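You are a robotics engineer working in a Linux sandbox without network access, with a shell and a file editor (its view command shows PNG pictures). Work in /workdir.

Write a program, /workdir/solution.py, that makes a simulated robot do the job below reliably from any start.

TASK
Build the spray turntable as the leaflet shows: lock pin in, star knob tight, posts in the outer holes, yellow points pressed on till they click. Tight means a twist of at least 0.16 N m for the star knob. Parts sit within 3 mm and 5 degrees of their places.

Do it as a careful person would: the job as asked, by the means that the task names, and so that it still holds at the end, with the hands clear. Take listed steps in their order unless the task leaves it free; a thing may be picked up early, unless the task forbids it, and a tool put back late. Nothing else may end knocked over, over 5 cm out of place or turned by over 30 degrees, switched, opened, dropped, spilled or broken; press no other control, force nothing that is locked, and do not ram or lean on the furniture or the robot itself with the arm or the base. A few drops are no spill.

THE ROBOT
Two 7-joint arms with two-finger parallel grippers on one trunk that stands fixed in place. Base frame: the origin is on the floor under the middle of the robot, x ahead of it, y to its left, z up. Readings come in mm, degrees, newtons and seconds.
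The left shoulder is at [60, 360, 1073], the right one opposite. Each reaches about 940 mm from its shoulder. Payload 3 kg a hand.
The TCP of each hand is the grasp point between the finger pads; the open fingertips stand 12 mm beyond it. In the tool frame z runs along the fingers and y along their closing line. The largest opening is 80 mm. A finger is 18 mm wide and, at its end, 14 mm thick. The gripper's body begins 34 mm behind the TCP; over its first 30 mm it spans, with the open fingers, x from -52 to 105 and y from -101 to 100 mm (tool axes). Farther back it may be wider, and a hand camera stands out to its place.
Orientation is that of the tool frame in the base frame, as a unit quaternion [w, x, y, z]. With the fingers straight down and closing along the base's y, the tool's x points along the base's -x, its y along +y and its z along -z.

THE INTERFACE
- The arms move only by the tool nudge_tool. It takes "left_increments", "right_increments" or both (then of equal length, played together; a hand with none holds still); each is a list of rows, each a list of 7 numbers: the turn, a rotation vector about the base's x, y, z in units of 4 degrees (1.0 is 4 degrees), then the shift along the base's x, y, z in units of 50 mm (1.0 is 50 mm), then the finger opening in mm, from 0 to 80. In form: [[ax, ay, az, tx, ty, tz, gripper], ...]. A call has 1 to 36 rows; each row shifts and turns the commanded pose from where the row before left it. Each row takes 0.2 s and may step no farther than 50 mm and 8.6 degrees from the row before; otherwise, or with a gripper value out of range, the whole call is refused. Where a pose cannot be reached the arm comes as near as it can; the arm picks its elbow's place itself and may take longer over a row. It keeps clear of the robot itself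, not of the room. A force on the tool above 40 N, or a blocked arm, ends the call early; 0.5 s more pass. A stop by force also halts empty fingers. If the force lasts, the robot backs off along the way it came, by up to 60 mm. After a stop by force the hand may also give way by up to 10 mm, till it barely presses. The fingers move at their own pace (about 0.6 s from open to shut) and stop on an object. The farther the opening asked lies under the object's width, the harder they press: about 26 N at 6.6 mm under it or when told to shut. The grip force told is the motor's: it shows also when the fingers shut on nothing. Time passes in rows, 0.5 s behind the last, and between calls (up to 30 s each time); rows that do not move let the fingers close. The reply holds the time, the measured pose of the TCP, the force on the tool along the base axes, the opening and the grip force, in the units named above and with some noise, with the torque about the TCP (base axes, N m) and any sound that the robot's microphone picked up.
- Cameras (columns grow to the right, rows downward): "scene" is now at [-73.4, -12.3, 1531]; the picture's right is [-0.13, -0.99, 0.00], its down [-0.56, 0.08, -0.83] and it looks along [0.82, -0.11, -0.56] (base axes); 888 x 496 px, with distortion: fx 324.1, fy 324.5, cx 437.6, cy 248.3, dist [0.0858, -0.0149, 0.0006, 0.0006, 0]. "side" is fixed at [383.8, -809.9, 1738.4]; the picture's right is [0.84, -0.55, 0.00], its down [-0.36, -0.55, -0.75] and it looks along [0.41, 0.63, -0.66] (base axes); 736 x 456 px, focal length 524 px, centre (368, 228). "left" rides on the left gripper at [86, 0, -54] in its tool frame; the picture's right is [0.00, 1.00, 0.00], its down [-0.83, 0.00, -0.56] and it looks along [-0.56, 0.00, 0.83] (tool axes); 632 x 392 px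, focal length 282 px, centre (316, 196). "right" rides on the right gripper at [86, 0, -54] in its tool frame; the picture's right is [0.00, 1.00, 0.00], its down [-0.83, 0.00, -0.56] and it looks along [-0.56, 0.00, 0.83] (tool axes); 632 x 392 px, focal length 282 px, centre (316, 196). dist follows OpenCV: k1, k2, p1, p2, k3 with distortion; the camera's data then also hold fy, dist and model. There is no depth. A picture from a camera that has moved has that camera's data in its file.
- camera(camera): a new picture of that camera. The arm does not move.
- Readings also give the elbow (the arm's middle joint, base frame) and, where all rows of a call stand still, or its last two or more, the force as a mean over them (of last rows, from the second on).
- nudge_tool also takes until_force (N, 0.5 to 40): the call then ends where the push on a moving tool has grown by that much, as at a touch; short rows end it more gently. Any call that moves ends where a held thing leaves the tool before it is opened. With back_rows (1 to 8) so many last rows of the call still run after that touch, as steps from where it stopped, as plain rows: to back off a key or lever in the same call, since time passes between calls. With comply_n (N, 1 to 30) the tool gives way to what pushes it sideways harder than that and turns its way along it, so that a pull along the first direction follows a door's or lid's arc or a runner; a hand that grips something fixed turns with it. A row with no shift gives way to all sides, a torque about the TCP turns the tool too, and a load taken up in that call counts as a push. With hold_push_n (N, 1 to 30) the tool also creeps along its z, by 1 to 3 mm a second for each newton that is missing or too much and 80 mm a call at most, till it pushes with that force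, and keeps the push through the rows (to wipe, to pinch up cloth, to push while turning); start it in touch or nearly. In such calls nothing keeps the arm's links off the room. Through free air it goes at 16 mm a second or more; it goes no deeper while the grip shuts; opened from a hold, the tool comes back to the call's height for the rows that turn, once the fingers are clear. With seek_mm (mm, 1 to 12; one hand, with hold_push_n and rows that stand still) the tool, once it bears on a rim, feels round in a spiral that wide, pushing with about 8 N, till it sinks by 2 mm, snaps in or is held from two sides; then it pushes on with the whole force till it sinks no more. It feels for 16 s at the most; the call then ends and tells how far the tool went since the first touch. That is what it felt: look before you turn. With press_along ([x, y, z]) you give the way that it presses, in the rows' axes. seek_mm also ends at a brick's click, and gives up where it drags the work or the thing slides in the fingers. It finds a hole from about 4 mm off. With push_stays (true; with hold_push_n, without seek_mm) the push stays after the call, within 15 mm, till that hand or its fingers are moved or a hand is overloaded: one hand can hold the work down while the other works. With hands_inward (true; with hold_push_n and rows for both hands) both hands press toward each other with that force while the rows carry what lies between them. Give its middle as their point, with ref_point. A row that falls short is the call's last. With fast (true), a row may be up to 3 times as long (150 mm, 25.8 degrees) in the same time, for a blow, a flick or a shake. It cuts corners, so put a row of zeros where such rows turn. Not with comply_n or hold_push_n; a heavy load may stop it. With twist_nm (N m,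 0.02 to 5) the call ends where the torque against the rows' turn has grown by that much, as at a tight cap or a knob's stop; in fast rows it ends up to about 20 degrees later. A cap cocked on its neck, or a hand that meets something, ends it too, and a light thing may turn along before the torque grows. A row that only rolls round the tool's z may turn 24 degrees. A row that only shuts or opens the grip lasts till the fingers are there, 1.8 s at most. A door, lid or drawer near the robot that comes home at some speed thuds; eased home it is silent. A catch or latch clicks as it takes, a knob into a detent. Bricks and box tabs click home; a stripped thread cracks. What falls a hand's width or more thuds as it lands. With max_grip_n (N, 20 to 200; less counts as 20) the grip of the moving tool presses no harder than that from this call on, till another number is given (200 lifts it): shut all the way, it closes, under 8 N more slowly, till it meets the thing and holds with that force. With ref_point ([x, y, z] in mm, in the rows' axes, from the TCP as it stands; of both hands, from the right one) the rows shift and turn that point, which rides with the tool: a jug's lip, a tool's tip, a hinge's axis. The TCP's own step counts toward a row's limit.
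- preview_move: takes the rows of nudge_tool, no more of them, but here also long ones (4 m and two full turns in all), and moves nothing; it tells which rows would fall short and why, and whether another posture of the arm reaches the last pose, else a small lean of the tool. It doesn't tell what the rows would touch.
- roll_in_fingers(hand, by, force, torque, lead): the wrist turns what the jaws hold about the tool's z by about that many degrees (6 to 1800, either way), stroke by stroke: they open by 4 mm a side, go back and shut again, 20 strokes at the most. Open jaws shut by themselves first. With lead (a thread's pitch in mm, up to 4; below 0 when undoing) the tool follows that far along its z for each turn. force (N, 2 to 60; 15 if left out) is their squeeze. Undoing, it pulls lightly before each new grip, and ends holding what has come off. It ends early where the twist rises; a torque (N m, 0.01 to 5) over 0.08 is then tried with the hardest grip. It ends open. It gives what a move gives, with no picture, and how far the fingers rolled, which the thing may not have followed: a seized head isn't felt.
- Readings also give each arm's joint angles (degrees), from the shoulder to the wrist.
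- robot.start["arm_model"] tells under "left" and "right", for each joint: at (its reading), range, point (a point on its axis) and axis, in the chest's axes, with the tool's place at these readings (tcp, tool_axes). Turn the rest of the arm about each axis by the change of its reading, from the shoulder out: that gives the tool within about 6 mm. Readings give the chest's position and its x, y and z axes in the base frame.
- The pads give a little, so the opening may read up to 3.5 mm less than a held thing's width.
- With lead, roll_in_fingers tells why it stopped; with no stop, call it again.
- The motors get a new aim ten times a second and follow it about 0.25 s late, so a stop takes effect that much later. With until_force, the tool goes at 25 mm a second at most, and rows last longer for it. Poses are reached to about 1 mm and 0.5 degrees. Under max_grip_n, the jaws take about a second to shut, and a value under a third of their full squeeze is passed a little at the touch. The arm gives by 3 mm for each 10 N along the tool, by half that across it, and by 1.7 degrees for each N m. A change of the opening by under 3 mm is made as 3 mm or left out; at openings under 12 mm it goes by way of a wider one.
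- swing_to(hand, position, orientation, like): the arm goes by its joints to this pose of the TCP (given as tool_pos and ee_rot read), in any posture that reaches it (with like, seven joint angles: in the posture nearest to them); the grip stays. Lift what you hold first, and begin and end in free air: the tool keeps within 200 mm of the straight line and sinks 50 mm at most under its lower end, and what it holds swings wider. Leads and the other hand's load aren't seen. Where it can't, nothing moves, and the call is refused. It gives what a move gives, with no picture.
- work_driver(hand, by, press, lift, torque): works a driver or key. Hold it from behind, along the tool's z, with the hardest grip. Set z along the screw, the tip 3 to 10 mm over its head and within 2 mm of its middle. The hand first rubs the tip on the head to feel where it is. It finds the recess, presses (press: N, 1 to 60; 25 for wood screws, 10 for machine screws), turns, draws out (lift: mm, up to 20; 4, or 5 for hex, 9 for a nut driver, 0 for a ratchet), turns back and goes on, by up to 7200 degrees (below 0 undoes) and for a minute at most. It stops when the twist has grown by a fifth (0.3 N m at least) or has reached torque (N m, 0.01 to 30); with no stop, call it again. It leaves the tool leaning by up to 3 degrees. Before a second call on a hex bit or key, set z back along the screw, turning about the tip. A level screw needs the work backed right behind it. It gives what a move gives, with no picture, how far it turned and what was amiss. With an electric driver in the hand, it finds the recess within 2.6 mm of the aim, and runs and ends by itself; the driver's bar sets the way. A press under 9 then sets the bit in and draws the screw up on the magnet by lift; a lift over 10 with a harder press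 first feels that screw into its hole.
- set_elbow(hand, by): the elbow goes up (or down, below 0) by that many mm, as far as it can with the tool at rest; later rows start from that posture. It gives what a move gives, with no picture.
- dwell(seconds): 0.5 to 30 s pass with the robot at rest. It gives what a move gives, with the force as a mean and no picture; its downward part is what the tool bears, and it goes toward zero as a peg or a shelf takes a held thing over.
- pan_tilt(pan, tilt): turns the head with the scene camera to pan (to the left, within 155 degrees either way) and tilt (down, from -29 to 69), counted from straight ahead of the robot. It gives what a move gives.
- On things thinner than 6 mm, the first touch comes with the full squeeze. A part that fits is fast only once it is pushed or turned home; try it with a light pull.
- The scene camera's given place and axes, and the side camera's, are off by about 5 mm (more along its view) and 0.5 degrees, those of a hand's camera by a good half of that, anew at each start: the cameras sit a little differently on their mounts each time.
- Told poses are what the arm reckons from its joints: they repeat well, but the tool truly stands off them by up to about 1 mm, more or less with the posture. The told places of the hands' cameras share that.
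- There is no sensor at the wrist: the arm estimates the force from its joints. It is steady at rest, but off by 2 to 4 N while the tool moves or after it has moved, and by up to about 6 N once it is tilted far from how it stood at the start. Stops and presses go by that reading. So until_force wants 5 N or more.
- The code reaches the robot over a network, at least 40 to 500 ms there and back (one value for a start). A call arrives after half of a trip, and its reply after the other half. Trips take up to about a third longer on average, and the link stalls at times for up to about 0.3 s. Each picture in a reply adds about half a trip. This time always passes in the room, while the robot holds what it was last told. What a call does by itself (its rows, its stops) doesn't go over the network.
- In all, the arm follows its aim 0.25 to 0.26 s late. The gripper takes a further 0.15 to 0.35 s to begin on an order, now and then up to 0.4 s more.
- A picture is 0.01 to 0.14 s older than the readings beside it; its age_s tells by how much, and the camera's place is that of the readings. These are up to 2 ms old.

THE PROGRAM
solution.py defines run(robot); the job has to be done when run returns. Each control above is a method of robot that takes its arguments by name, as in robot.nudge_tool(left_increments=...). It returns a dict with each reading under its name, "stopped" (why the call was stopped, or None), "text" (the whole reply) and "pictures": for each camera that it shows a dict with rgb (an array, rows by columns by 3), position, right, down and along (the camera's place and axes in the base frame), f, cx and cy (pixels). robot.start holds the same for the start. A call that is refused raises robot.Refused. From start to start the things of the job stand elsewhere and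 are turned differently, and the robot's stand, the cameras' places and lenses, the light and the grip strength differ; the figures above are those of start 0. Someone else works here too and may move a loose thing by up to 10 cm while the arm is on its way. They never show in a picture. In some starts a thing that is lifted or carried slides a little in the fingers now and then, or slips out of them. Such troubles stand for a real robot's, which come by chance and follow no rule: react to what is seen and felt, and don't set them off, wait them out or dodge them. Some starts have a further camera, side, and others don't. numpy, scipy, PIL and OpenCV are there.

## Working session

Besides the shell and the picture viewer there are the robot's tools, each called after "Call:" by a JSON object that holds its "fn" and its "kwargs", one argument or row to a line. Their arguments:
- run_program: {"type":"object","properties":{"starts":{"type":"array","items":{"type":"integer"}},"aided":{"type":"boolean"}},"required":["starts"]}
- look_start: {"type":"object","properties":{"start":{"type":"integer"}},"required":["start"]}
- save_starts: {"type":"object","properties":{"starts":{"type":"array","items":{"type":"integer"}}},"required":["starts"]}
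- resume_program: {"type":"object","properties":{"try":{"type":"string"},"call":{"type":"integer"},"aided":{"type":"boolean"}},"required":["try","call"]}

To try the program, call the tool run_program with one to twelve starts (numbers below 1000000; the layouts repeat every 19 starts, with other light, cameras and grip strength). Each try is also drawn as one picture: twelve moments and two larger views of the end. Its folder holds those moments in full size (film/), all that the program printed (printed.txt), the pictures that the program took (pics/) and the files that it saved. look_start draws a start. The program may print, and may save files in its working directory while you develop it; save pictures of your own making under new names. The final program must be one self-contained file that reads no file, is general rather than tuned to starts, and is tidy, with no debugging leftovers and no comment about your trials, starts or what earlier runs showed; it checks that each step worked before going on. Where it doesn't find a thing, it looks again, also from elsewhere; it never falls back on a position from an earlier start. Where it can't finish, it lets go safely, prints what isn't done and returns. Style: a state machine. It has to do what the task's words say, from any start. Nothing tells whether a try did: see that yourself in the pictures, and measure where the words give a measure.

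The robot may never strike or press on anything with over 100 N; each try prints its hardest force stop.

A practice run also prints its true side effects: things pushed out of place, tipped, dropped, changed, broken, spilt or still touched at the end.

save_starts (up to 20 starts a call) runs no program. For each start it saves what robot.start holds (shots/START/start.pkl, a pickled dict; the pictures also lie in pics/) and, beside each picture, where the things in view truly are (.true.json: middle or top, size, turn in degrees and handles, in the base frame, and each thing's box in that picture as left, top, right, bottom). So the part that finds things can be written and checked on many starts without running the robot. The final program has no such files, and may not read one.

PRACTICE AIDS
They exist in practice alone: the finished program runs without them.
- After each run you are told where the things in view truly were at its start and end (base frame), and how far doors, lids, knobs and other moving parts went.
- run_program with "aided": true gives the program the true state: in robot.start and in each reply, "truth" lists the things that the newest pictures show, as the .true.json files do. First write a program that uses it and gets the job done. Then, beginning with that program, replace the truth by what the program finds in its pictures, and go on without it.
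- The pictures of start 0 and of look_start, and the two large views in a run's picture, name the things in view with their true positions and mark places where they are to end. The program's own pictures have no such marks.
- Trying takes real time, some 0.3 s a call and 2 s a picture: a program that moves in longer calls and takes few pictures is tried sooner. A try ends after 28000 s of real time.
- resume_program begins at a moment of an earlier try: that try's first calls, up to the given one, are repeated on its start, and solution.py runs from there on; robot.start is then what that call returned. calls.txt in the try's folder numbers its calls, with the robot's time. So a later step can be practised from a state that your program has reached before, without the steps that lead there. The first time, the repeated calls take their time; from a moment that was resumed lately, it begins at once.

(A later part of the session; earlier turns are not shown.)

```bash
cd /workdir && cat src/30_kit.py src/35_hand.py
```

```text
# ----------------------------------------------------------------------------
# The kit. The base's frame lies on the board under the spindle, with the red
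# socket at 225 degrees; the parts' frames have z along their holes or axles.
# ----------------------------------------------------------------------------

DOWN = turn(y=180)
SAME = np.eye(4)
SOCKET = turn(z=225) @ shift(73)
BASE_RADIUS, BASE_TOP = 95.0, 16.0
THREAD_PITCH, THREAD_START, KNOB_HOME = 1.25, 94.0, 86.0


def base_shape():
    shape = Shape().round([(95, 4), (95, 14.2), (94.4, BASE_TOP)], rings=(2,))
    side = [(11, 16), (11, 40.7), (5.2, 40.7), (3.3, 38), (3.3, 29.5)]
    cheek = side + [(-y, z) for y, z in side[::-1]]
    for angle, xs in itertools.product(range(0, 360, 90), ((50.5, 55.5), (68.5, 73.5))):
        at = turn(z=angle)
        for x in xs:
            shape.loop([(x, y, z) for y, z in cheek], at)
        for y, z in cheek:
            shape.line((xs[0], y, z), (xs[1], y, z), at)
        shape.box(xs, (-11, 11), (16, 29.5), at, False)
        shape.box(xs, (4, 11), (16, 40.7), at, False).box(xs, (-11, -4), (16, 40.7), at, False)
    shape.round([(6, 16), (6, 80)], rings=(0,)).round([(4, 80), (4, 96), (3.2, 97.4)], rings=(2,))
    shape.round([(9, 16), (9, 40.3)], rings=(0, 1), at=SOCKET).ring(4.2, 40.5, SOCKET)
    return shape.loop([(60.7, -23.2, 16.2), (75, -23.2, 16.2), (75, 23.2, 16.2), (60.7, 23.2, 16.2)], turn(z=135))


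def platter_shape():
    shape = Shape().round([(80, 0), (80, 8)], rings=(0, 1)).box((-26, 26), (-26, 26), (8, 18)).ring(11.4, 18)
    for x, y in itertools.product(((13, 26), (-26, -13)), ((10.5, 26), (-26, -10.5))):
        shape.box(x, y, (18, 35.7))
    for at in (turn(z=45), turn(z=225)):
        notch = [(80, -4.4, 8), (67.6, -4.4, 8), (67.6, 4.4, 8), (80, 4.4, 8)]
        for a, b in zip(notch, notch[1:]):
            shape.line(a, b, at)
    return shape


def bar_shape(length, width, holes, notch, web):
    """An arm of the cross; between its halves only the web (from z, to z) is left."""
    shape, half = Shape(), width / 2
    for at in (SAME, turn(z=180)):
        shape.box((notch, length / 2), (-half, half), (0, 18), at, False)
        cut = [(0, web[0]), (notch, web[0]), (notch, 0)] if web[0] else [(0, 0)]
        top = [(notch, 18), (notch, web[1]), (0, web[1])] if web[1] < 18 else [(0, 18)]
        side = cut + [(length / 2, 0), (length / 2, 18)] + top
        for y, (a, b) in itertools.product((-half, half), zip(side, side[1:])):
            shape.line((a[0], y, a[1]), (b[0], y, b[1]), at)
        for x, z in side[1:-1]:
            shape.line((x, -half, z), (x, half, z), at)
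        for x in holes:
            shape.ring(4.2, 18, at @ shift(x)).ring(4.2, 0, at @ shift(x))
    return shape.box((-notch, notch), (-half, half), web, edges=False).ring(6.3, web[1]).ring(6.3, web[0])


def knob_shape():
    shape = Shape().round([(10, 0), (10.8, 1), (11, 14.5)], rings=(1,))
    rim = [toward(a) * (18 + 1.7 * math.cos(math.radians(6 * a))) for a in range(0, 360, 6)]
    for z in (14.5, 26.55):
        shape.loop([p + UP * z for p in rim])
    for angle in (0, 60, 120):
        lobes = [(19.5, -2), (19.5, 2), (14, 7.7), (-14, 7.7), (-19.5, 2), (-19.5, -2), (-14, -7.7), (14, -7.7)]
        shape.prism(lobes, (14.5, 26.55), turn(z=angle))
    return shape


def block(half, height):
    return Shape().box((-half, half), (-half, half), (0, height))


def turns(step):
    return [turn(z=a) for a in range(0, 360, step)]


def both_ways(spins, middle):
    return spins + [spin @ shift(z=middle) @ turn(y=180) @ shift(z=-middle) for spin in spins]


@dataclass
class Hold:
    """A tool may point down the frame's z, tilted about its y, and close along that y on a line of the part."""
    cost: float
    frame: np.ndarray
    width: float
    line: tuple
    tilts: range = range(-140, 141, 10)


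def by_the_sides(width, waist, costs, yaw=0):
    """Holds at several heights, each with its cost, on the waist that reaches from one z to another."""
    return [Hold(cost, shift(z=z) @ turn(z=yaw), width, (waist[0] * UP, waist[1] * UP)) for z, cost in costs.items()]


def by_the_ends(low, high, radius, tilts=range(1)):
    middle = (low + high) / 2
    return [Hold(3, shift(z=middle) @ turn(x=90), high - low, ((0, -radius, middle), (0, radius, middle)), tilts)]


def along_bar(width):
    return [Hold(x / 20 + z / 6 - 4.4, shift(x, 0, z), width, ((x, 0, 0), (x, 0, 18)), range(-40, 41, 10))
            for x in (42, 55, 70) for z in (14, 17)]


@dataclass(eq=False)
class Kind:
    """A sort of part.

    spins turn the part into itself; doubts hardly change its outline. It can lie at its leans.
    lead is the way from its first touch to its seat; the hand may stop by slack short of that
    seat, or let it go by drop above it; one that catches does so within that slack. It is handed
    out on a stand, raised. Its tail, from the origin on, lacks its colour.
    """
    name: str
    shape: Shape
    colour: str
    width: float
    holds: list
    spins: list
    leans: tuple
    lead: float
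    slack: float = 2.5
    drop: float = 0.0
    catches: bool = False
    stand: Shape = None
    raised: float = 0.0
    tail: float = 0.0
    doubts: list = field(default_factory=grid)

    def __post_init__(self):
        poses = [turn(x=lean) for lean in self.leans]
        self.rests = [raised(pose, -carry(pose, self.shape.corners())[:, 2].min()) for pose in poses]
        self.middle = (self.shape.corners().min(0) + self.shape.corners().max(0)) / 2
        self.size = np.linalg.norm(self.shape.corners() - self.middle, axis=1).max()
        self.is_round = len(self.spins) > 12


def alike(kind, a, b, distance, degrees):
    """Whether two poses of a part differ by no more than this, apart from turns into itself."""
    cosine = max(np.trace(a[:3, :3].T @ b[:3, :3] @ spin[:3, :3]) - 1 for spin in kind.spins) / 2
    near = np.linalg.norm(carry(a, kind.middle) - carry(b, kind.middle)) <= distance
    return near and cosine >= math.cos(math.radians(degrees))


BASE = Kind("base", base_shape(), "blue", 0, [], [SAME], (0,), lead=0)
ROLLER = Kind(
    "roller", Shape().round([(13.2, -6), (14, -5.2), (14, 5.2), (13.2, 6)], rings=(1, 2))
    .round([(2.2, -15), (2.85, -14.4), (2.85, 14.4), (2.2, 15)], rings=(0, 3)),
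    "white", 28, [Hold(0, turn(y=90), 28, (-5.2 * UP, 5.2 * UP), range(-80, 81, 10))] + by_the_ends(-15, 15, 2),
    both_ways(turns(10), 0), (90, 39.3), lead=23, slack=3, drop=9)
BUSHING = Kind(
    "bushing", Shape().round([(10.3, 0), (10.8, 0.5), (10.8, 39.5), (10.3, 40)], rings=(1, 2))
    .ring(6.1, 40).ring(6.1, 0),
    "bronze", 22, by_the_sides(22, (0.5, 39.5), {40: 0, 35: 0.3, 28: 1, 20: 1.5}) + by_the_ends(0, 40, 10),
    both_ways(turns(15), 20), (0, 90), lead=81, drop=25)
PLATTER = Kind(
    "platter", platter_shape(), "steel", 52,
    [hold for yaw in (0, 90) for hold in by_the_sides(52, (8, 35.7), {22: 0, 25: 0.3}, yaw)],
    turns(180), (0,), lead=51, catches=True, doubts=grid(rz=range(0, 180, 6)))
PIN = Kind(
    "lock pin", Shape().round([(2.2, 0), (3.85, 4), (3.85, 29.8)], rings=(0,))
    .round([(8.9, 29.8), (8.9, 44.2), (7.05, 46)], rings=(0, 2)),
    "red", 18, by_the_sides(18, (30, 44.2), {43: 0, 38: 0.3, 33: 1}),
    turns(15), (100, 90, 180), lead=30, stand=block(14, 31), raised=1, tail=30)
LONG_ARM = Kind(
    "long arm", bar_shape(300, 24, (95, 132), 10.5, (0, 9)), "beech", 24, along_bar(24),
    turns(180), (0, 90, 180), lead=33, drop=12, doubts=grid(x=range(-140, 141, 7)))
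SHORT_ARM = Kind(
    "short arm", bar_shape(220, 20, (60, 94), 12.5, (9, 18)), "walnut", 20, along_bar(20),
    turns(180), (0, 90, 180), lead=33, drop=12, doubts=grid(x=range(-49, 50, 7)))
WASHER = Kind(
    "washer", Shape().round([(14.5, 0), (14.7, 0.2), (14.7, 3.8), (14.5, 4)], rings=(1, 2)).ring(4.2, 4).ring(4.2, 0),
    "steel", 30, by_the_sides(30, (0.4, 3.6), {7: 0, 9.7: 1.5}),
    both_ways(turns(15), 2), (0,), lead=15, drop=9, stand=block(8, 7), raised=7)
KNOB = Kind(
    "star knob", knob_shape(), "black", 36,
    by_the_sides(36, (14, 26.8), {23: 0, 20: 0.3, 15: 2}) + by_the_sides(40, (14, 26.8), {20: 6}, 90)
    + [hold for yaw in (0, 30) for hold in by_the_sides(22, (0, 14), {3: 3}, yaw)]
    + by_the_ends(0, 26.8, 9, range(0, 60, 15)),
    turns(60), (0, 62, 90, 180, 105), lead=4, slack=2, doubts=grid(rz=range(0, 60, 15)))
POST = Kind(
    "post", Shape().round([(2.7, 0), (3.9, 2), (3.9, 14)])
    .round([(10, 14.4), (10, 34.4), (8.5, 35.8)], rings=(0, 1))
    .round([(3.9, 35.8), (3.9, 41.5), (2.8, 44)], rings=(2,)),
    "black", 20, by_the_sides(20, (14.2, 34.4), {29: 0, 32: 0.5, 25: 0.3, 21: 0.6}) + by_the_ends(0, 44, 2.5),
    turns(15), (90,), lead=14, slack=1.8, stand=block(14, 15), raised=1)
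CONE = Kind(
    "point", Shape().round([(12, 0), (12, 12.8), (0.9, 34)], rings=(0,)),
    "yellow", 24, by_the_sides(24, (0, 12.8), {13: 0, 10: 0.2, 6: 0.6}) + by_the_ends(0, 34, 1),
    turns(15), (0, 90, 117.6), lead=8, slack=3)
CHOCKS = block(14, 1.5)
KINDS = (PLATTER, ROLLER, KNOB, POST, CONE, PIN, BUSHING, WASHER, LONG_ARM, SHORT_ARM)


@dataclass(eq=False)
class Part:
    """A thing on the bench; once it is mounted, its pose is counted from its host."""
    kind: Kind
    local: np.ndarray
    host: "Part" = None

    @property
    def pose(self):
        return self.local if self.host is None else self.host.pose @ self.local

    @property
    def middle(self):
        return carry(self.pose, self.kind.middle)


@dataclass(eq=False)
class Step:
    """A picture of the leaflet: a part goes to its seat on the part of an earlier step."""
    name: str
    kind: Kind
    host: "Step"
    seat: np.ndarray
    part: Part = None
    tries: int = 0
    begun: bool = False  # a part has been brought over the seat
    threaded: bool = False  # the knob has been felt to follow its thread
    secured: bool = False  # the knob is tight, or the point has clicked

    @property
    def place(self):
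        return self.host.part.pose @ self.seat

    @property
    def home(self):
        """Where the part ends up on its host; for the knob that is at the end of the thread."""
        return shift(z=KNOB_HOME) if self.kind is KNOB else self.seat

    @property
    def final(self):
        return self.host.part.pose @ self.home

    def holds(self, pose, height):
        """Whether a part in this pose sits in its seat, by no more than the height above it."""
        offset = carry(pose, self.kind.middle) - carry(self.final, self.kind.middle)
        spins_freely = self.kind in (KNOB, PLATTER)
        upright = alike(self.kind, pose, self.final, 99, 31 if spins_freely else 9)
        upright = upright and (lean_of(pose) < 8 or not spins_freely)
        return upright and np.linalg.norm(offset[:2]) < 3.5 and -3 < offset[2] < height


def leaflet_steps(base):
    foot = Step("base", BASE, None, SAME, base)
    platter = Step("platter on the bushing", PLATTER, foot, shift(z=46))
    long_arm = Step("long arm in the hub", LONG_ARM, platter, shift(z=18) @ turn(z=90))
    short_arm = Step("short arm in the hub", SHORT_ARM, platter, shift(z=18))
    holes = [(short_arm, 94), (long_arm, 132), (long_arm, -132), (short_arm, -94)]
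    posts = [Step(f"post {i + 1} in its outer hole", POST, arm, shift(x, 0, 4)) for i, (arm, x) in enumerate(holes)]
    forks = [turn(z=angle) @ shift(62, 0, 32) @ turn(y=90) for angle in (0, 90, 270, 180)]
    return [
        *(Step(f"roller {i + 1} in its fork", ROLLER, foot, seat) for i, seat in enumerate(forks)),
        Step("bushing on the spindle", BUSHING, foot, shift(z=BASE_TOP)),
        platter,
        Step("lock pin in", PIN, foot, SOCKET @ shift(z=24)),
        long_arm,
        short_arm,
        Step("washer on the spindle", WASHER, foot, shift(z=82)),
        Step("star knob tight", KNOB, foot, shift(z=THREAD_START)),
        *posts,
        *(Step(f"point {i + 1} clicked on", CONE, post, shift(z=36)) for i, post in enumerate(posts)),
    ]
# ----------------------------------------------------------------------------
# The hand, in the tool's frame
# ----------------------------------------------------------------------------

CAMERA = shift(86, 0, -54.5) @ turn(y=-34.25) @ turn(z=90)
SIDEWAYS = np.array([[0.0, 0, 1, 0], [1, 0, 0, 0], [0, 1, 0, 0], [0, 0, 0, 1]])


def fingers_shape(opening, tips=8.85):
    """The fingers, with the edges that the hand's camera sees of them."""
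    shape = Shape()
    for side in (SAME, turn(z=180)):
        at = side @ shift(y=opening / 2) @ SIDEWAYS
        shape.prism([(0, -6.3), (15.5, -6.3), (14.2, tips), (0, tips)], (-9, 9), at)
        shape.prism([(13, -18), (25, -20), (15.5, -6.3), (8, -6.3)], (-9, 9), at)
        shape.prism([(10, -34), (26, -34), (25, -18), (10, -18)], (-10, 10), at)
    edges = [((9, 1.5, 8.85), (9, 14.2, 8.85)), ((9, 9.2, 8.85), (9, 9.3, -5.3)), ((9, 14.2, 7.8), (9, 14.3, -5.3)),
             ((-8.4, 1.5, -6.3), (-8.4, 8, -6.3)), ((-8.4, 8, -6.3), (9, 8.1, -6.3)),
             ((9, 15.5, -6.3), (9, 24.5, -20)), ((-8.4, 8, -7.3), (-8.4, 12.5, -16))]
    for side, ends in itertools.product((1, -1), edges):
        shape.line(*[(x, side * (opening / 2 + y), z) for x, y, z in ends])
    return shape


def body_shape():
    shape = Shape().prism([(-31, -100), (31, -100), (20, -34), (-20, -34)], (-101, 101), turn(x=90))
    shape.box((-52, -30), (-16, 16), (-82, -44), edges=False).box((77, 109), (-14, 14), (-82, -50), edges=False)
    shape.box((25, 78), (-8, 8), (-100, -65), edges=False)
    return shape.round([(52, -250), (48, -100)])


@functools.lru_cache(maxsize=None)
def finger_points(opening, margin):
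    return fingers_shape(opening, tips=12).skin(margin, 4)


@functools.lru_cache(maxsize=None)
def hand_points(opening, finger_margin, body_margin):
    fingers = finger_points(opening, finger_margin)
    fine, coarse = body_shape().skin(body_margin, 4.5), body_shape().skin(body_margin, 10)
    return np.vstack([fingers, fine[fine[:, 2] > -46], coarse[coarse[:, 2] <= -46]]).astype(np.float32)
```

```bash
cd /workdir && sed -n 255,362p src/70_job.py; cat src/60_arm.py
```

```text
        self.part = self.held = None
        self.step = first = next((step for step in self.steps if step.part is None), None)
        if first is None:
            return self.inspect
        first.tries, self.knocks = first.tries + 1, 0
        if first.tries > self.MOST_TRIES:
            raise GiveUp(f"{first.name} did not work in {self.MOST_TRIES} tries")
        steps = [step for step in self.steps if step.kind is first.kind and step.part is None]
        parts = self.loose(first.kind)
        planners = {part: Planner(self.workers, self.room([part]), part.kind, tried=self.grasps) for part in parts}
        for step, part in itertools.product(steps, parts):
            to_secure = step.kind in (KNOB, CONE) and not step.secured
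            if not to_secure and step.holds(part.pose, 2.5):
                self.mount(step, part, step.final)
                return self.choose
            if to_secure and step.holds(part.pose, 11):
                seat = planners[part].seat(step, np.inf, part.pose)
                self.step, self.part, self.move = step, part, planners[part].cheapest(seat, [seat])
                return self.approach if self.move.arm else self.survey
        fallen = [part for part in parts if self.has_fallen(part)]
        choices = [(fallen, steps), (parts, steps[:1]), (parts, steps[1:])]
        for (some, seats), limit in itertools.product(choices, (7, 14, 200)):
            for part in some if seats else ():
                move = planners[part].to_seat(part.pose, seats, limit)
                if move.arm:
                    self.step, self.part, self.move, limit = move.step or first, part, move, move.cost
            if self.part:
                return self.approach
        self.part = parts[first.tries % len(parts)] if parts else None
        return self.drag if parts else self.survey

    def has_fallen(self, part):
        upright = abs(part.pose[2, 2]) < 0.2 if part.kind is ROLLER else part.pose[2, 2] > 0.98
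        return not upright or gap(part.pose, self.base.pose) < BASE_RADIUS + 60

    # --- states: bringing a part to its seat -----------------------------------

    def approach(self):
        """Looks at the part once more from just above it."""
        arm, part, move = self.move.arm, self.part, self.move
        self.use(arm)
        part.local, self.seat = move.source, self.step.place
        tool, opening = part.pose @ move.grip.pose, move.grip.width + OPEN_BY
        if self.room([part]).lift(tool, hand_points(opening, 1, 2.5))[0] > 0:
            opening = move.grip.width + LET_GO_BY
        if move.step and part.kind is PLATTER:
            arm.travel(self.room(), raised(move.goal @ move.grip.pose, part.kind.lead + 10), opening)
            host = self.sight_host([arm.look()], self.base, [(part.kind.shape, part.pose)])
            self.seat = self.seat if host is None else host @ self.step.seat
        arm.travel(self.room(), raised(tool, LOOK_FROM), opening)
        views, around = [arm.look()], self.things([part])
        if self.is_screwed_on(part):
            pose, _ = refine(views, KNOB.shape, part.pose, (0.5, 0.5, 1, 0.01, 0.01, 9), around, starts=KNOB.doubts)
        elif merged(around).hides(views[0].pose[:3, 3], carry(part.pose, part.kind.shape.skin(0, 5))).mean() > 0.6:
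            pose = part.pose
        else:
            pose, share = refine(views, part.kind.shape, part.pose, LEVEL, around, starts=grid((-3, 0, 3), (-3, 0, 3)))
            if share < self.SEEN + (0.07 if self.step.tries < 3 else -0.03):
                raise Trouble(f"the {part.kind.name} is not where it was")
        part.local = pose
        return self.grasp

    def grasp(self):
        arm, part = self.arm, self.part
        tool = part.pose @ self.move.grip.pose
        self.grasps.append(tool)
        between_fingers = UP - tool[2, 1] * tool[:3, 1]
        arm.settle(shift(*between_fingers * (arm.aim[2, 3] - tool[2, 3])) @ tool, 0.7)
        for force in (9, 12):
            if not arm.glide(raised(tool, 0.5), 4.0, until_force=force):
                break
        if arm.tool[2, 3] - tool[2, 3] > 3.5:
            raise Trouble("the fingers met something on the way down")
        arm.settle(raised(tool, max(arm.aim[2, 3] - tool[2, 3] - 0.5, 0)), 0.5)
        leeway, self.step.threaded = 3 * self.is_screwed_on(part), False
        arm.shut(self.move.grip.width, leeway)
        self.held = inverse(self.move.grip.pose)
        if part.kind in (KNOB, CONE) and self.step.holds(part.pose, 11):
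            return self.tighten if part.kind is KNOB else self.click
        return self.carry

    def carry(self):
        """Keeps the part higher than any loose one is tall: they may not all be where they were seen."""
        arm, shape = self.arm, self.part.kind.shape

        def aloft(tool):
            lowest = carry(tool @ self.held, shape.corners())[:, 2].min()
            return raised(tool, max(self.bench[2, 3] + TALLEST - lowest, 0))

        arm.glide(raised(arm.aim, 12), 4.0)
        arm.travel(self.room([self.part]), aloft(self.move.goal @ inverse(self.held)),
                   cargo=carry(self.held, shape.skin(10, 6)), start=aloft(arm.aim))
        return self.align if self.move.step else self.set_down

    def align(self):
        """Sees the part in the fingers and its seat in one picture, and brings the one over the other."""
        arm, kind, step, move = self.arm, self.part.kind, self.step, self.move
        step.begun, view = True, arm.look()
        if not self.sight_held(view):
            arm.glide(raised(arm.aim, 35), still=2)
            view = arm.look()
            if not self.sight_held(view):
                raise Trouble(f"the {kind.name} is not seen in the fingers")
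        for _ in range(4):
            slid = move.grip.pose @ self.held
            far, tilt = np.linalg.norm(slid[:3, 3]), np.linalg.norm(rotation_between(SAME, slid))
            if far > 4 or tilt > 6:
                planner = self.planner_in_hand()
# ----------------------------------------------------------------------------
# An arm
# ----------------------------------------------------------------------------

class Trouble(Exception):
    """Something did not work; the text says what was seen or felt."""


def between(start, end, step, degrees=8.0):
    """The poses after start on the straight way to end."""
    length, angle = np.linalg.norm(end[:3, 3] - start[:3, 3]), np.linalg.norm(rotation_between(start, end))
    count = math.ceil(max(length / step, angle / degrees, 1e-6))
    return [blend(start, end, (i + 1) / count) for i in range(count)]


class Arm:
    def __init__(self, robot, name):
        self.robot, self.name, self.readings = robot, name, robot.start
        self.reach = Reach(robot.start["arm_model"][name], np.array(robot.start["chest position"], float))
        self.aim = self.tool
        self.opening = min(80.0, self.width)
        self.mount = None
        self.load = 0.0  # the width of what is held
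        self.sounds = ""  # what was heard since the fingers last shut

    def reading(self, key):
        return np.array(self.readings[f"{self.name}_{key}"], float)

    @property
    def tool(self):
        pose = shift(*self.reading("tool_pos"))
        pose[:3, :3] = Rotation.from_quat(np.roll(self.reading("ee_rot"), -1)).as_matrix()
        return pose

    @property
    def width(self):
        return float(self.reading("width"))

    def play(self, poses, still=0, **options):
        """Runs through the poses; returns why it stopped early, or None. Unasked stops are trouble."""
        poses = [self.aim, *poses]
        poses += poses[-1:] * still
        for first in range(0, len(poses) - 1, 36):
            some = poses[first:first + 37]
            rows = [np.r_[rotation_between(a, b) / 4, (b - a)[:3, 3] / 50, self.opening].tolist()
                    for a, b in zip(some, some[1:])]
            self.readings = self.robot.nudge_tool(**{f"{self.name}_increments": rows}, **options)
            stop = self.readings["stopped"]
            self.sounds += "".join(line for line in self.readings["text"].splitlines() if line.startswith("heard"))
            self.aim = self.tool if stop or "hold_push_n" in options else some[-1]
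            if self.load and (self.width < self.load - 6 or "left the tool" in (stop or "")):
                self.load = 0.0
                raise Trouble("the part has left the fingers")
            if stop and not options:
                raise Trouble(stop)
            if stop:
                return stop
        return None

    def glide(self, pose, step=15.0, still=0, **options):
        return self.play(between(self.aim, pose, step), still, **options)

    def settle(self, pose, tolerance=0.35):
        """Goes to a pose and takes out what the arm lags behind it."""
        self.glide(pose, still=1)
        for _ in range(4):
            miss, angle = pose[:3, 3] - self.tool[:3, 3], rotation_between(self.tool, pose)
            if np.linalg.norm(miss * (1, 1, 0.6)) < tolerance and np.linalg.norm(angle) < 0.6:
                return
            if np.linalg.norm(miss) > 20 or np.linalg.norm(angle) > 7:
                break
            self.aim = blend(pose, self.tool, 0.6 if np.linalg.norm(miss) < 3 else 1.0)
            self.play([pose], still=1)
        if np.linalg.norm(pose[:3, 3] - self.tool[:3, 3]) > 2:
            self.aim = self.tool
            raise Trouble(f"the {self.name} arm did not reach its pose")

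    def travel(self, room, end, opening=None, cargo=np.zeros((0, 3)), start=None):
        """Rises, and crosses to the lowest clear pose at or above the end."""
        openings = {round(self.width / 4) * 4, round((opening or self.width) / 4) * 4}
        points = np.vstack([hand_points(width, 8, 10) for width in openings] + [cargo])
        way = route(room, self.reach, self.aim if start is None else start, end, points)
        self.glide(way[0], 12.0)
        self.opening = self.opening if opening is None else opening
        way = list(way[:-1:2]) + [way[-1]]
        landing = [b[2, 3] < min(a[2, 3] - 8, way[-1][2, 3] + 50) for a, b in zip(way, way[1:])]
        self.play([pose for a, b, slowly in zip(way, way[1:], landing)
                   for pose in between(a, b, 13.0 if slowly else 36.0, 8.4)], still=1)
        if np.linalg.norm((self.tool - self.aim)[:3, 3]) > 4:
            self.settle(way[-1], 2.0)

    def lower(self, level, force):
        """Goes straight down to a height of the tool, or to a touch."""
        return self.glide(raised(self.aim, level - self.aim[2, 3]), 1.6, until_force=force)

    def seek(self, width):
        """Presses down and feels round for a way in."""
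        self.play([], still=3, hold_push_n=10, seek_mm=width, press_along=[0, 0, -1])

    def is_wound_up(self):
        return np.abs(self.reading("joint angles")[[0, 2, 4]]).max() > 115

    def unwind(self):
        """Takes the middle posture for the pose that the tool has; this needs free air."""
        self.readings = self.robot.swing_to(hand=self.name, position=self.reading("tool_pos").tolist(),
                                            orientation=self.reading("ee_rot").tolist(), like=[0, 0, 0, 90, 0, 90, 0])
        self.aim = self.tool

    def open(self, opening):
        self.opening, self.load = min(80.0, opening), 0.0
        self.play([], still=3)

    def shut(self, expected, leeway=0.0):
        """Grips; it is trouble if the fingers stop far from the expected width."""
        self.opening, self.sounds = 0.0, ""
        self.play([], still=4)
        if not expected - 4 - leeway < self.width < expected + 2.5 + leeway:
            raise Trouble(f"the fingers stopped at {self.width:.1f} mm, not at {expected:.0f}")
        self.load = self.width

    def look(self):
        view = View(self.robot.camera(camera=self.name)["pictures"][self.name], self.mount)
        view.tool = view.told @ inverse(CAMERA)
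        view.blind.add(fingers_shape(self.width - 1, tips=10), inverse(view.pose) @ view.tool, edges=False)
        return view
```

```bash
cd /workdir && cat dev/tail.py dev/log.sh dev/seeks.py dev/cones.py; ls runs | tail -30; cat dev/x_stop.py
```

```text
# ======== development harness ========
import pickle, time as _time, os as _os
np.set_printoptions(precision=2, suppress=True, linewidth=200)
import builtins as _b
_LOG = open('log.txt', 'w')
def print(*a, **k):
    _b.print(*a, file=_LOG, flush=True)
    if a and isinstance(a[0], str) and not a[0].startswith((' ', '[', 'done')): _b.print(str(a[0])[:70])
_open = Arm.open
def _op(self, o):
    t = self.reading('wrist_torque')[2]; _open(self, o)
    if getattr(self.robot, 'state', '') == 'tighten': print('  stroke to w%.1f z%.1f twist %.1f,%.1f' % (self.width, self.tool[2, 3], *(self.tool - self.robot.job.seat)[:2, 3]))
Arm.open = _op
DEBUG = []
_examine = Search.examine
def _ex(self, kind, spot, free):
    f = _examine(self, kind, spot, free); DEBUG.append((kind.name, spot, f)); return f
Search.examine = _ex
_KNOWN = ('time', 'left_', 'right_', 'chest', 'head pan', 'left joints', 'right joints', 'truth')
MOST_PICS = 300
Job.MOST_TROUBLES = 16
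class _Spy:
    def __init__(s, robot): s.r = robot; s.start = robot.start; s.Refused = robot.Refused; s.n = 0; s.truth = robot.start.get('truth'); s.job = None; s.t = 0; s.pics = 0
    def __getattr__(s, name):
        f = getattr(s.r, name)
        def call(**kw):
            rep = f(**kw); s.n += 1
            s.t = rep.get('time', s.t)
            if rep.get('truth'): s.truth = rep['truth']
            if name == 'camera':
                p = dict(rep['pictures'][kw['camera']]); p['rgb'] = cv2.imencode('.png', p['rgb'])[1]
                j = s.job; a = j.arm
                pickle.dump({'pic': p, 'truth': rep.get('truth'), 'mount': a and a.mount, 'width': a and a.width, 'held': j.held, 'kind': j.part and j.part.kind.name, 'state': s.state, 'step': j.step and j.step.name,
                             'parts': [(q.kind.name, q.pose) for q in j.parts], 'part': j.parts.index(j.part) if j.part in j.parts else None}, open('v%03d.pkl' % s.n, 'wb'))
                print('      pic', s.n); s.pics += 1
                if s.pics == MOST_PICS: raise GiveUp('dev: too many pictures')
            elif name != 'preview_move':
                extra = [l for l in rep['text'].split('\n') if l and not l.startswith(_KNOWN) and not l.startswith('stops so far')]
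                for h in ('left', 'right'):
                    q = np.array(rep.get(h + '_joint angles', [0] * 7))
                    if (h + '_increments' in kw or kw.get('hand') == h) and (np.abs(q[[0, 2, 4]]).max() > 140 or name == 'swing_to'): print('      JOINTS #%d' % s.n, name, h, q.round())
                if extra:
                    h = 'left' if 'left_increments' in kw or kw.get('hand') == 'left' else 'right'
                    print('      #%d' % s.n, [k for k in kw if 'incr' not in k], [e[:170] for e in extra], rep[h + '_tool_pos'], rep[h + '_contact_force'])
            return rep
        return call
_NAMES = {'roller': 'nylon roller', 'bushing': 'bronze bushing', 'platter': 'platter', 'lock pin': 'lock pin', 'long arm': 'long arm', 'short arm': 'short arm', 'washer': 'thick washer', 'star knob': 'star knob', 'post': 'riser post', 'point': 'cone point'}
def _err(spy, kind, pose):
    if not spy.truth: return ''
    c = carry(pose, kind.middle); T = [t for t in spy.truth if t['name'] == _NAMES.get(kind.name)]
    if not T: return 'err ?'
    t = min(T, key=lambda t: np.linalg.norm(c - t['centre']))
    return 'err %s tilt %s' % (c - t['centre'], t.get('tilt'))
def _vec(T): return np.r_[T[:3, 3], np.degrees(Rotation.from_matrix(T[:3, :3]).as_rotvec())]
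def _wrap_state(name):
    f = getattr(Job, name)
    def g(self, *a, **k):
        spy = self.robot; spy.state = name; t0 = _time.process_time()
        if name in ('choose', 'survey'): _dump(self, name)
        old = list(self.parts)
        r = f(self, *a, **k)
        msg = ''
        if name == 'survey':
            msg = '\n' + '\n'.join('    %s %s lean %.0f %s' % (p.kind.name, carry(inverse(self.base.pose) @ p.pose, p.kind.middle), lean_of(p.pose), _err(spy, p.kind, p.pose)) for p in self.parts if p.host is None and p not in old)
            msg += '\n  SEARCH ' + '; '.join('%s %.2f' % (n, f.score) for n, _, f in DEBUG) + ' missing ' + str([k.name for k in KINDS if self.missing(k)]); DEBUG.clear()
            msg += '\n    base %s yaw %.2f ' % (self.base.pose[:3, 3], yaw_of(self.base.pose)) + ' '.join('%s %s' % (a.name, _vec(a.mount)) for a in self.arms if a.mount is not None)
        if name == 'follow_base': msg = 'moved %s yaw %.1f' % ((self.base.pose - self.bench)[:3, 3], yaw_of(self.base.pose) - yaw_of(self.bench))
        if name == 'choose' and self.part is not None and r == self.approach:
            m = self.move; d = lambda T: 'yaw %.0f lean %.0f' % (yaw_and_lean(T)[0], np.linalg.norm(yaw_and_lean(T)[1]))
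            msg = '== %s: %s cost %.1f grip %s %s -> %s mounting %s' % (self.step.name, m.arm.name, m.cost, m.grip.pose[:3, 3], d(m.source @ m.grip.pose), d(m.goal @ m.grip.pose), bool(m.step))
        if name == 'approach': msg = _err(spy, self.part.kind, self.part.pose)
        if name == 'grasp': msg = 'w %.1f gf %.0f q %s' % (self.arm.width, self.arm.reading('gripper_force'), self.arm.reading('joint angles').round())
        if name in ('align', 'insert') and self.held is not None:
            msg = 'inhand %s seat %s' % (_vec(self.held @ self.move.grip.pose), self.seat[:3, 3] - self.step.place[:3, 3])
            if name == 'insert': msg += ' at %s q %s' % ((self.arm.tool @ self.held)[:3, 3] - self.goal[:3, 3], self.arm.reading('joint angles').round())
        print('[%d t%.0f c%.1f] %s %s' % (spy.n, spy.t, _time.process_time() - t0, name, msg))
        return r
    g.__name__ = name
    setattr(Job, name, g)
for _n in STATES: _wrap_state(_n)
_refine = refine
def refine(views, shape, pose, spread, *a, **k):
    r = _refine(views, shape, pose, spread, *a, **k)
    import sys
    who = sys._getframe(1).f_code.co_name
    if who in ('sight_host', 'sight_held', 'approach', 'verify', 'in_place', 'pushed_base'):
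        D = r[0] @ inverse(pose); print('      %s q%.2f d %s r %s' % (who, r[1], r[0][:3, 3] - pose[:3, 3], _vec(D)[3:]))
    return r
def _dump(j, name):
    idx = lambda p: None if p is None else j.parts.index(p)
    pickle.dump({'parts': [(p.kind.name, p.local, idx(p.host)) for p in j.parts], 'steps': [idx(s.part) for s in j.steps], 'stands': [(next((k.name for k in KINDS if k.stand is s), None), p) for s, p in j.stands], 'flags': [(s.begun, s.threaded) for s in j.steps],
                 'arms': [(a.mount, 0) for a in j.arms], 'arm': j.arm and j.arms.index(j.arm), 'surveys': j.surveys, 'bench': j.bench, 'state': name, 'spot': j.spot, 'step': j.step and j.steps.index(j.step), 'secured': [s.secured for s in j.steps]}, open('%s%03d.pkl' % ('s' if name == 'choose' else 'u', j.robot.n), 'wb'))
def _load(j, f):
    d = pickle.load(open(f, 'rb')); K = {k.name: k for k in KINDS + (BASE,)}
    j.parts = [Part(K[n], l) for n, l, _ in d['parts']]
    for p, (_, _, h) in zip(j.parts, d['parts']): p.host = None if h is None else j.parts[h]
    j.base = j.parts[0]; j.bench = d.get('bench', j.base.pose); j.steps = leaflet_steps(j.base)
    for s, i in zip(j.steps, d['steps']): s.part = None if i is None else j.parts[i]
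    j.stands = [(K[n].stand if n else CHOCKS, p) for n, p in d['stands']]
    for a, (m, fee) in zip(j.arms, d['arms']): a.mount = m
    j.workers = [a for a in j.arms if a.mount is not None]
    for s, f in zip(j.steps, d.get('flags', ())): s.begun, s.threaded = f
    j.arm = None if d['arm'] is None else j.arms[d['arm']]; j.surveys = d['surveys']; j.spot = d.get('spot'); j.step = None if d.get('step') is None else j.steps[d['step']]
    for s, c in zip(j.steps, d.get('secured', ())): s.secured = c
    if j.step: j.step.begun = True
    return d.get('state', 'choose')
def run(robot):
    spy = _Spy(robot)
    if RESUME and 'arm_model' not in robot.start:
        robot.start['arm_model'] = pickle.load(open('/workdir/shots/0/start.pkl', 'rb'))['arm_model']
    job = Job(spy); spy.job = job
    if RESUME:
        job.find_base = getattr(job, _load(job, RESUME)); spy.n = int(_os.path.basename(RESUME)[1:-4])
    import io, contextlib
    job.run()
#!/bin/bash
# log.sh run [pattern-from] [lines] ; S=1 keeps the sight lines
F="^      pic\|stroke to\|^    base \[\|^$"; [ -z "$S" ] && F="$F\|sight_\|^      approach q\|^      verify q\|\] carry\|\] release\|\] verify"
awk -v p="${2:-.}" '$0~p{f=1} f' $(ls runs/$1/log.txt runs/$1/printed.txt 2>/dev/null | head -1) | grep -v "$F" | sed -e "s/the commanded pose now lies.*got//; s/the commanded pose is now the measured one//; s/the force on the tool changed by as much as was asked/TOUCH/; s/it sank and bears again, or is held from two sides/SANK/; s/the torque grew by the amount asked/TWIST/; s/stopped in //; s/\['hold_push_n', 'seek_mm', 'press_along'\]/SEEK/; s/\['until_force'\]//; s/tool went since the first touch//; s/ mounting True//; s/  */ /g" | cut -c1-190 | head -${3:-60}
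import re,glob,numpy as np,collections
D=collections.defaultdict(list)
for f in sorted(glob.glob('/workdir/runs/02[49]_*/log.txt')+glob.glob('/workdir/runs/0[3-9]*/log.txt')):
    cur=None;seek=0
    for l in open(f):
        m=re.search(r'== (.*?): (\w+) cost.*grip \[(.*?)\].*-> yaw (-?\d+) lean (\d+) mounting (\w+)',l)
        if m: cur=m; seek=0
        if 'since the first touch' in l: seek=1+(float(re.search(r'touch: \[(.*?)\]',l).group(1).split(',')[2])<-3)
        if '] insert inhand' in l and cur:
            at=np.array(re.search(r' at \[(.*?)\]',l).group(1).split(),float); y=np.radians(float(cur.group(4)))
            D[(f.split('/')[-2][:3]>'029',cur.group(1)[:5])].append([seek>0,seek>1,at[0]*np.cos(y)+at[1]*np.sin(y),-at[0]*np.sin(y)+at[1]*np.cos(y),at[2]]); seek=0
np.set_printoptions(precision=2,suppress=True)
for k,v in D.items(): v=np.array(v); print(k,len(v),'seek,sank,along,across,z',v.mean(0),'med',np.median(v,0)[2:])
import re,glob,sys,numpy as np
# per insert: last align line, and where the part ended relative to goal, in tool axes
what=sys.argv[1]
for f in sorted(glob.glob('/workdir/runs/02[4789]_*/log.txt')+glob.glob('/workdir/runs/0[3-9]*/log.txt')):
    cur=None;seek='';host=''
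    for l in open(f):
        m=re.search(r'== (.*?): (\w+) cost.*grip \[(.*?)\].*-> yaw (-?\d+) lean (\d+) mounting (\w+)',l)
        if m: cur=m; seek=''
        if 'sight_host' in l: host=l.split('sight_host')[1].split('r [')[0].strip()
        if 'since the first touch' in l: seek=re.search(r'touch: (\[.*?\])',l).group(1)
        if '] insert inhand' in l and cur and cur.group(1).startswith(what):
            v=lambda s: np.array(s.split(),float)
            ih=v(re.search(r'inhand \[(.*?)\]',l).group(1)); at=v(re.search(r' at \[(.*?)\]',l).group(1)); y=np.radians(float(cur.group(4)))
            al=at[0]*np.cos(y)+at[1]*np.sin(y); ac=-at[0]*np.sin(y)+at[1]*np.cos(y)
            if seek or len(sys.argv)>2: print(f.split('/')[-2],cur.group(1)[:7],cur.group(2)[0],'yaw',cur.group(4),'lean',cur.group(5),'ih %.1f %.1f r%.1f'%(ih[0],ih[2],ih[4]),'host',re.sub(' +',' ',host),'along %.1f across %.1f z %.1f'%(al,ac,at[2]),seek)
            seek=''
025_start67
026_start67
027_start84
027_start85
027_start86
027_start87
027_start88
027_start89
027_start90
027_start91
027_start92
027_start93
027_start96
027_start97
028_start94
028_start95
029_start100
029_start101
029_start102
029_start103
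029_start104
029_start105
029_start106
029_start107
029_start108
029_start116
029_start98
029_start99
030_start108
031_start108
_choose = Job.choose
def choose(self):
    if self.steps[STOP_AT].part is not None: raise GiveUp('dev: far enough')
    return _choose(self)
Job.choose = choose
```

```bash
cd /workdir && S=1 dev/log.sh 029_start102 "== point 1" 45; echo ------; S=1 dev/log.sh 029_start108 "== point 1" 80
```

```text
[592 t1104 c0.3] choose == point 1 clicked on: right cost 4.1 grip [ 0. 0. 13.] yaw 14 lean 0 -> yaw 29 lean 0
 approach q0.78 d [ 0.24 -0.01 0. ] r [-0. 0. -0.01]
[595 t1108 c0.1] approach 
[600 t1116 c0.0] grasp w 22.8 gf 39 q [-54. 1. 61. 131. -1. 49. -6.]
[603 t1122 c0.1] carry 
 sight_held q0.61 d [0.52 0.18 0.32] r [ 0.18 -0.34 0. ]
 sight_held q0.74 d [1. 0.5 0.48] r [ 1.29 -2.21 0. ]
 sight_host q0.63 d [ 0.04 -0.07 -0.02] r [-0. -0. 0.]
[608 t1127 c0.1] align inhand [-0.39 -0.06 -0.57 -0.08 -2.56 -0. ] seat [ 0.04 -0.07 -0.02]
 #609 ["row 9 (right hand): TOUCH; "] [748.6, -87.5, 1100.6] [-0.3, -0.3, 0.9]
 #610 SEEK ['the right : [2.4, 1.6, -8.0]', 'heard: thud, thud, thud', 'row 3 (right hand): SANK; '] [751.0, -85.7, 1092.0] [-2.0, -0.8, 2.4]
 sight_held q0.66 d [0.05 0.59 0.38] r [-0.11 0.15 0. ]
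 sight_held q0.71 d [ 0.24 0.67 -0.38] r [-1.7 2.86 0.05]
[611 t1144 c0.1] insert inhand [-0.68 0.44 -1. -0.05 -2.38 -0. ] seat [ 0.04 -0.07 -0.02] at [ 2.16 2.04 -0.02] q [ 0. 51. 46. 49. -33. 94. 4.]
 #618 [] ['heard: snap'] [750.9, -86.0, 1090.1] [-2.4, -0.4, 18.5]
[618 t1153 c0.0] click 
[622 t1160 c0.0] release 
 sight_host q0.75 d [ 1.13 -0.65 0. ] r [-0. -0. 0.]
 verify q0.83 d [-0.36 0.04 -0. ] r [-0.23 0.17 -0. ]
done: point 1 clicked on
[623 t1160 c0.0] verify 
[623 t1160 c0.1] choose == point 2 clicked on: right cost 2.9 grip [ 0. 0. 13.] yaw -9 lean 0 -> yaw 29 lean 0
 approach q0.85 d [-0.74 -0.41 0. ] r [ 0. -0. -0.]
[626 t1166 c0.1] approach 
[636 t1180 c0.0] grasp w 22.9 gf 39 q [-35. 24. 45. 106. -21. 58. 28.]
[639 t1187 c0.1] carry 
 sight_held q0.89 d [0.33 0.28 0.88] r [-0.06 0.12 -0. ]
 sight_host q0.62 d [-0.31 0.43 -0.03] r [ 0. -0. 0.]
[645 t1192 c0.1] align inhand [-0.55 0.08 -0.81 -0.01 0.14 0. ] seat [-0.32 0.43 -0.03]
 sight_held q0.85 d [-0.15 -0.08 0.12] r [0.01 0.05 0. ]
[647 t1195 c0.0] insert inhand [-0.56 0.08 -0.82 -0.04 0.18 0. ] seat [-0.32 0.43 -0.03] at [ 0.52 -0.25 0.94] q [ 3. 43. 51. 67. -32. 84. 20.]
 #652 [] ['heard: snap'] [657.0, 47.0, 1091.9] [-0.5, -0.1, 17.2]
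[652 t1201 c0.0] click 
[656 t1208 c0.0] release 
 sight_host q0.82 d [-0.26 -0.03 -0.01] r [ 0. -0. 0.]
 verify q0.85 d [-0.35 -0.26 0.2 ] r [ 0. 0.22 -0. ]
done: point 2 clicked on
[657 t1208 c0.0] verify 
[657 t1208 c0.1] choose == point 3 clicked on: right cost 2.4 grip [ 0. 0. 13.] yaw 22 lean 0 -> yaw 14 lean 0
 approach q0.81 d [-0.07 0.1 0. ] r [ 0. 0. -0.]
[660 t1214 c0.1] approach 
[666 t1224 c0.0] grasp w 22.6 gf 39 q [-48. 16. 57. 119. -16. 53. -4.]
[669 t1229 c0.1] carry 
 sight_held q0.85 d [0.93 0.29 0.34] r [ 0.09 -0.39 -0. ]
 sight_host q0.61 d [ 0.91 -0.43 -0.02] r [ 0. -0. 0.]
------
[766 t1385 c0.4] choose == point 1 clicked on: right cost 12.8 grip [-1.5 0. 15.6] yaw 14 lean 30 -> yaw 29 lean 30
 approach q0.59 d [ 1.25 -0.67 0. ] r [-0. -0. -0.]
[769 t1390 c0.1] approach 
[775 t1400 c0.0] grasp w 22.6 gf 44 q [-46. 32. 56. 115. -52. 24. 30.]
[778 t1407 c0.1] carry 
 sight_held q0.67 d [-0.23 -0.29 0.84] r [ 0.42 -0.72 -0. ]
 sight_held q0.84 d [0.42 0.06 1.12] r [ 1.82 -3.59 -0.01]
 sight_host q0.60 d [ 1.12 -0.16 0.05] r [-0. 0. -0.]
 sight_held q0.88 d [-0.27 -0.12 0.05] r [ 0.01 -0.01 0. ]
 sight_host q0.64 d [ 0.93 -0.07 0.03] r [-0. 0. -0.]
[784 t1412 c0.2] align inhand [-0.51 -0.11 -0.85 0.14 -4.04 -0.07] seat [ 0.93 -0.07 0.03]
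 #785 ["row 10 (right hand): TOUCH; "] [849.7, -37.6, 1103.5] [-1.6, -3.0, 0.4]
 #786 SEEK ['the right : [2.7, 0.7, 0.1]'] [852.1, -37.0, 1103.6] [-4.1, 0.0, 8.7]
 sight_held q0.84 d [-0.28 -0.11 0.01] r [ 0.13 -0.23 -0. ]
the point stopped 8.7 mm short of its seat
[788 t1434 c0.1] insert inhand [-0.49 -0.08 -0.83 0.14 -4.3 -0.07] seat [ 0.93 -0.07 0.03] at [ 3.69 -1. 12.04] q [ 1. 59. 50. 43. -43. 64. 4.]
 sight_held q0.85 d [-0.29 -0.15 0.05] r [-0.01 0.02 0. ]
 sight_host q0.57 d [1.34 0.03 0.04] r [-0. -0. -0.]
 sight_held q0.84 d [-0.26 -0.18 0.03] r [ 0.05 -0.1 -0. ]
 sight_host q0.63 d [1.49 0.12 0.02] r [-0. -0. 0.]
[794 t1439 c0.1] align inhand [-0.5 -0.12 -0.84 0.14 -4.38 -0.07] seat [1.49 0.12 0.02]
 #795 ["row 9 (right hand): TOUCH; "] [851.8, -36.7, 1102.9] [-0.6, -2.8, 2.8]
 #796 SEEK ['the right : [1.3, 1.6, -0.1]'] [852.7, -34.6, 1096.2] [-3.3, -2.0, 7.1]
 sight_held q0.77 d [-0.21 -0.01 0.02] r [ 0.3 -0.55 -0. ]
[797 t1459 c0.1] insert inhand [-0.47 -0.03 -0.82 0.15 -5.01 -0.07] seat [1.49 0.12 0.02] at [2.61 2.53 1.34] q [ 2. 59. 48. 44. -41. 63. 4.]
 #802 [] ['heard: snap'] [852.6, -34.4, 1094.8] [-4.7, -1.8, 16.2]
[802 t1466 c0.0] click 
[806 t1473 c0.0] release 
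 sight_host q0.83 d [ 0.97 -0.11 0.01] r [-0. -0. 0.]
 verify q0.82 d [-0.26 0.14 0.35] r [ 0.46 -0.22 -0. ]
done: point 1 clicked on
[807 t1473 c0.0] verify 
[807 t1473 c0.2] choose == point 2 clicked on: right cost 11.5 grip [-1.03 0. 15.82] yaw 4 lean 20 -> yaw 30 lean 20
 approach q0.73 d [ 1.12 -0.63 0. ] r [-0. 0. -0.01]
[812 t1482 c0.1] approach 
[817 t1491 c0.0] grasp w 23.0 gf 44 q [-28. 13. 39. 124. -22. 27. 23.]
[820 t1498 c0.1] carry 
 sight_held q0.77 d [-0.11 -0.13 0.8 ] r [ 0.26 -0.45 0. ]
 sight_host q0.76 d [ 1.73 -0.02 0.01] r [ 0. -0. -0.]
[826 t1504 c0.1] align inhand [-0.37 -0.07 -0.61 -0. -0.53 0. ] seat [ 1.73 -0.02 0.01]
 sight_held q0.79 d [-0.43 -0.25 0.16] r [ 0.28 -0.46 -0. ]
[828 t1507 c0.0] insert inhand [-0.37 -0.1 -0.63 -0.01 -1.07 0.01] seat [ 1.73 -0.02 0.01] at [0.29 0.18 1.29] q [ 16. 54. 39. 46. -35. 68. 14.]
 #834 [] ['heard: snap'] [757.0, 96.9, 1095.0] [-0.6, -2.6, 17.7]
[834 t1515 c0.0] click 
[838 t1523 c0.0] release 
 sight_host q0.53 d [1.99 0.2 0.02] r [-0. -0. -0.]
 verify q0.22 d [ 0.11 -0.27 -2.18] r [ 0.84 0.34 -0. ]
verify: the point is not seen to be home
 #840 ['right hand out of reach, approached as far as the arm can: row 2 (row 2: the arm is stretched; short by 7.0 mm and 0.0 degrees)'] [755.5, 95.4, 1141.2] [-0.8, -2.5, 2.3]
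[840 t1524 c0.0] recover 
survey: the right arm did not reach its pose
[844 t1535 c0.0] recover 
 pushed_base q0.54 d [-0.38 -0.06 0.28] r [-0. -0. 0.08]
 pushed_base q0.52 d [-0.86 -0.07 0. ] r [-0. 0. 0.]
 pushed_base q0.53 d [-0.74 0.05 0. ] r [-0. 0. 0.1]
[886 t1590 c5.7] survey 
 point [-13.33 123.54 126.34] lean 14 
 SEARCH point 0.00; point 0.00; point 0.00; point 0.25; point 0.00; point 0.70 missing []
[886 t1590 c0.1] choose == point 2 clicked on: left cost 1.8 grip [ 0. 0. 10.] yaw -101 lean 10 -> yaw -15 lean 10
 approach q0.65 d [-0.55 -0.02 -0. ] r [0. 0. 6.01]
[891 t1607 c0.2] approach 
[897 t1617 c0.0] grasp w 23.1 gf 44 q [ 50. 35. -39. 75. 20. 68. -84.]
[900 t1622 c0.1] carry 
 sight_held q0.64 d [ 0.04 -0.49 -0.13] r [ 0. -0.02 -0. ]
 sight_held q0.85 d [ 2.13 -0.86 -0.71] r [-0.85 -3.19 -0.01]
 sight_host q0.19 d [ 0.22 -0.2 0. ] r [ 0. -0. 0.]
 sight_held q0.68 d [ 0.56 -0.25 -0.18] r [0.04 0.17 0. ]
 sight_held q0.85 d [ 1.21 -0.41 -0.65] r [ 0.29 0.68 -0. ]
 sight_host q0.05 d [0.37 0.26 0.01] r [-0. 0. -0.]
[909 t1631 c0.2] align inhand [ 0.03 -0.25 0.03 -0.1 -2.57 0.02] seat [0. 0. 0.]
 #910 ["row 5 (left hand): TOUCH; "] [756.3, 97.3, 1104.9] [0.0, -0.8, 3.1]
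 #911 ["row 7 (left hand): TOUCH; "] [756.0, 97.3, 1104.9] [0.1, -0.9, 2.5]
 #912 SEEK ['the left : [-0.8, -0.5, -13.6]', 'row 3 (left hand): SANK; '] [755.1, 97.1, 1091.1] [-0.7, -1.9, 3.9]
 sight_held q0.70 d [ 0.55 -0.22 -0.22] r [ 0.04 0.15 -0. ]
 sight_held q0.87 d [ 1.69 -0.5 -0.67] r [-0.26 -0.9 0.01]
[913 t1639 c0.1] insert inhand [ 0.03 -0.22 0.03 -0.08 -3.51 0.01] seat [0. 0. 0.] at [-1.09 -0.21 0.87] q [ 53. 40. -48. 73. 31. 71. -9.]
the point did not click
[926 t1656 c0.1] click 
 #928 [] ['heard: thud'] [755.8, 97.2, 1088.5] [-0.6, -0.8, 1.9]
[930 t1665 c0.0] release 
```

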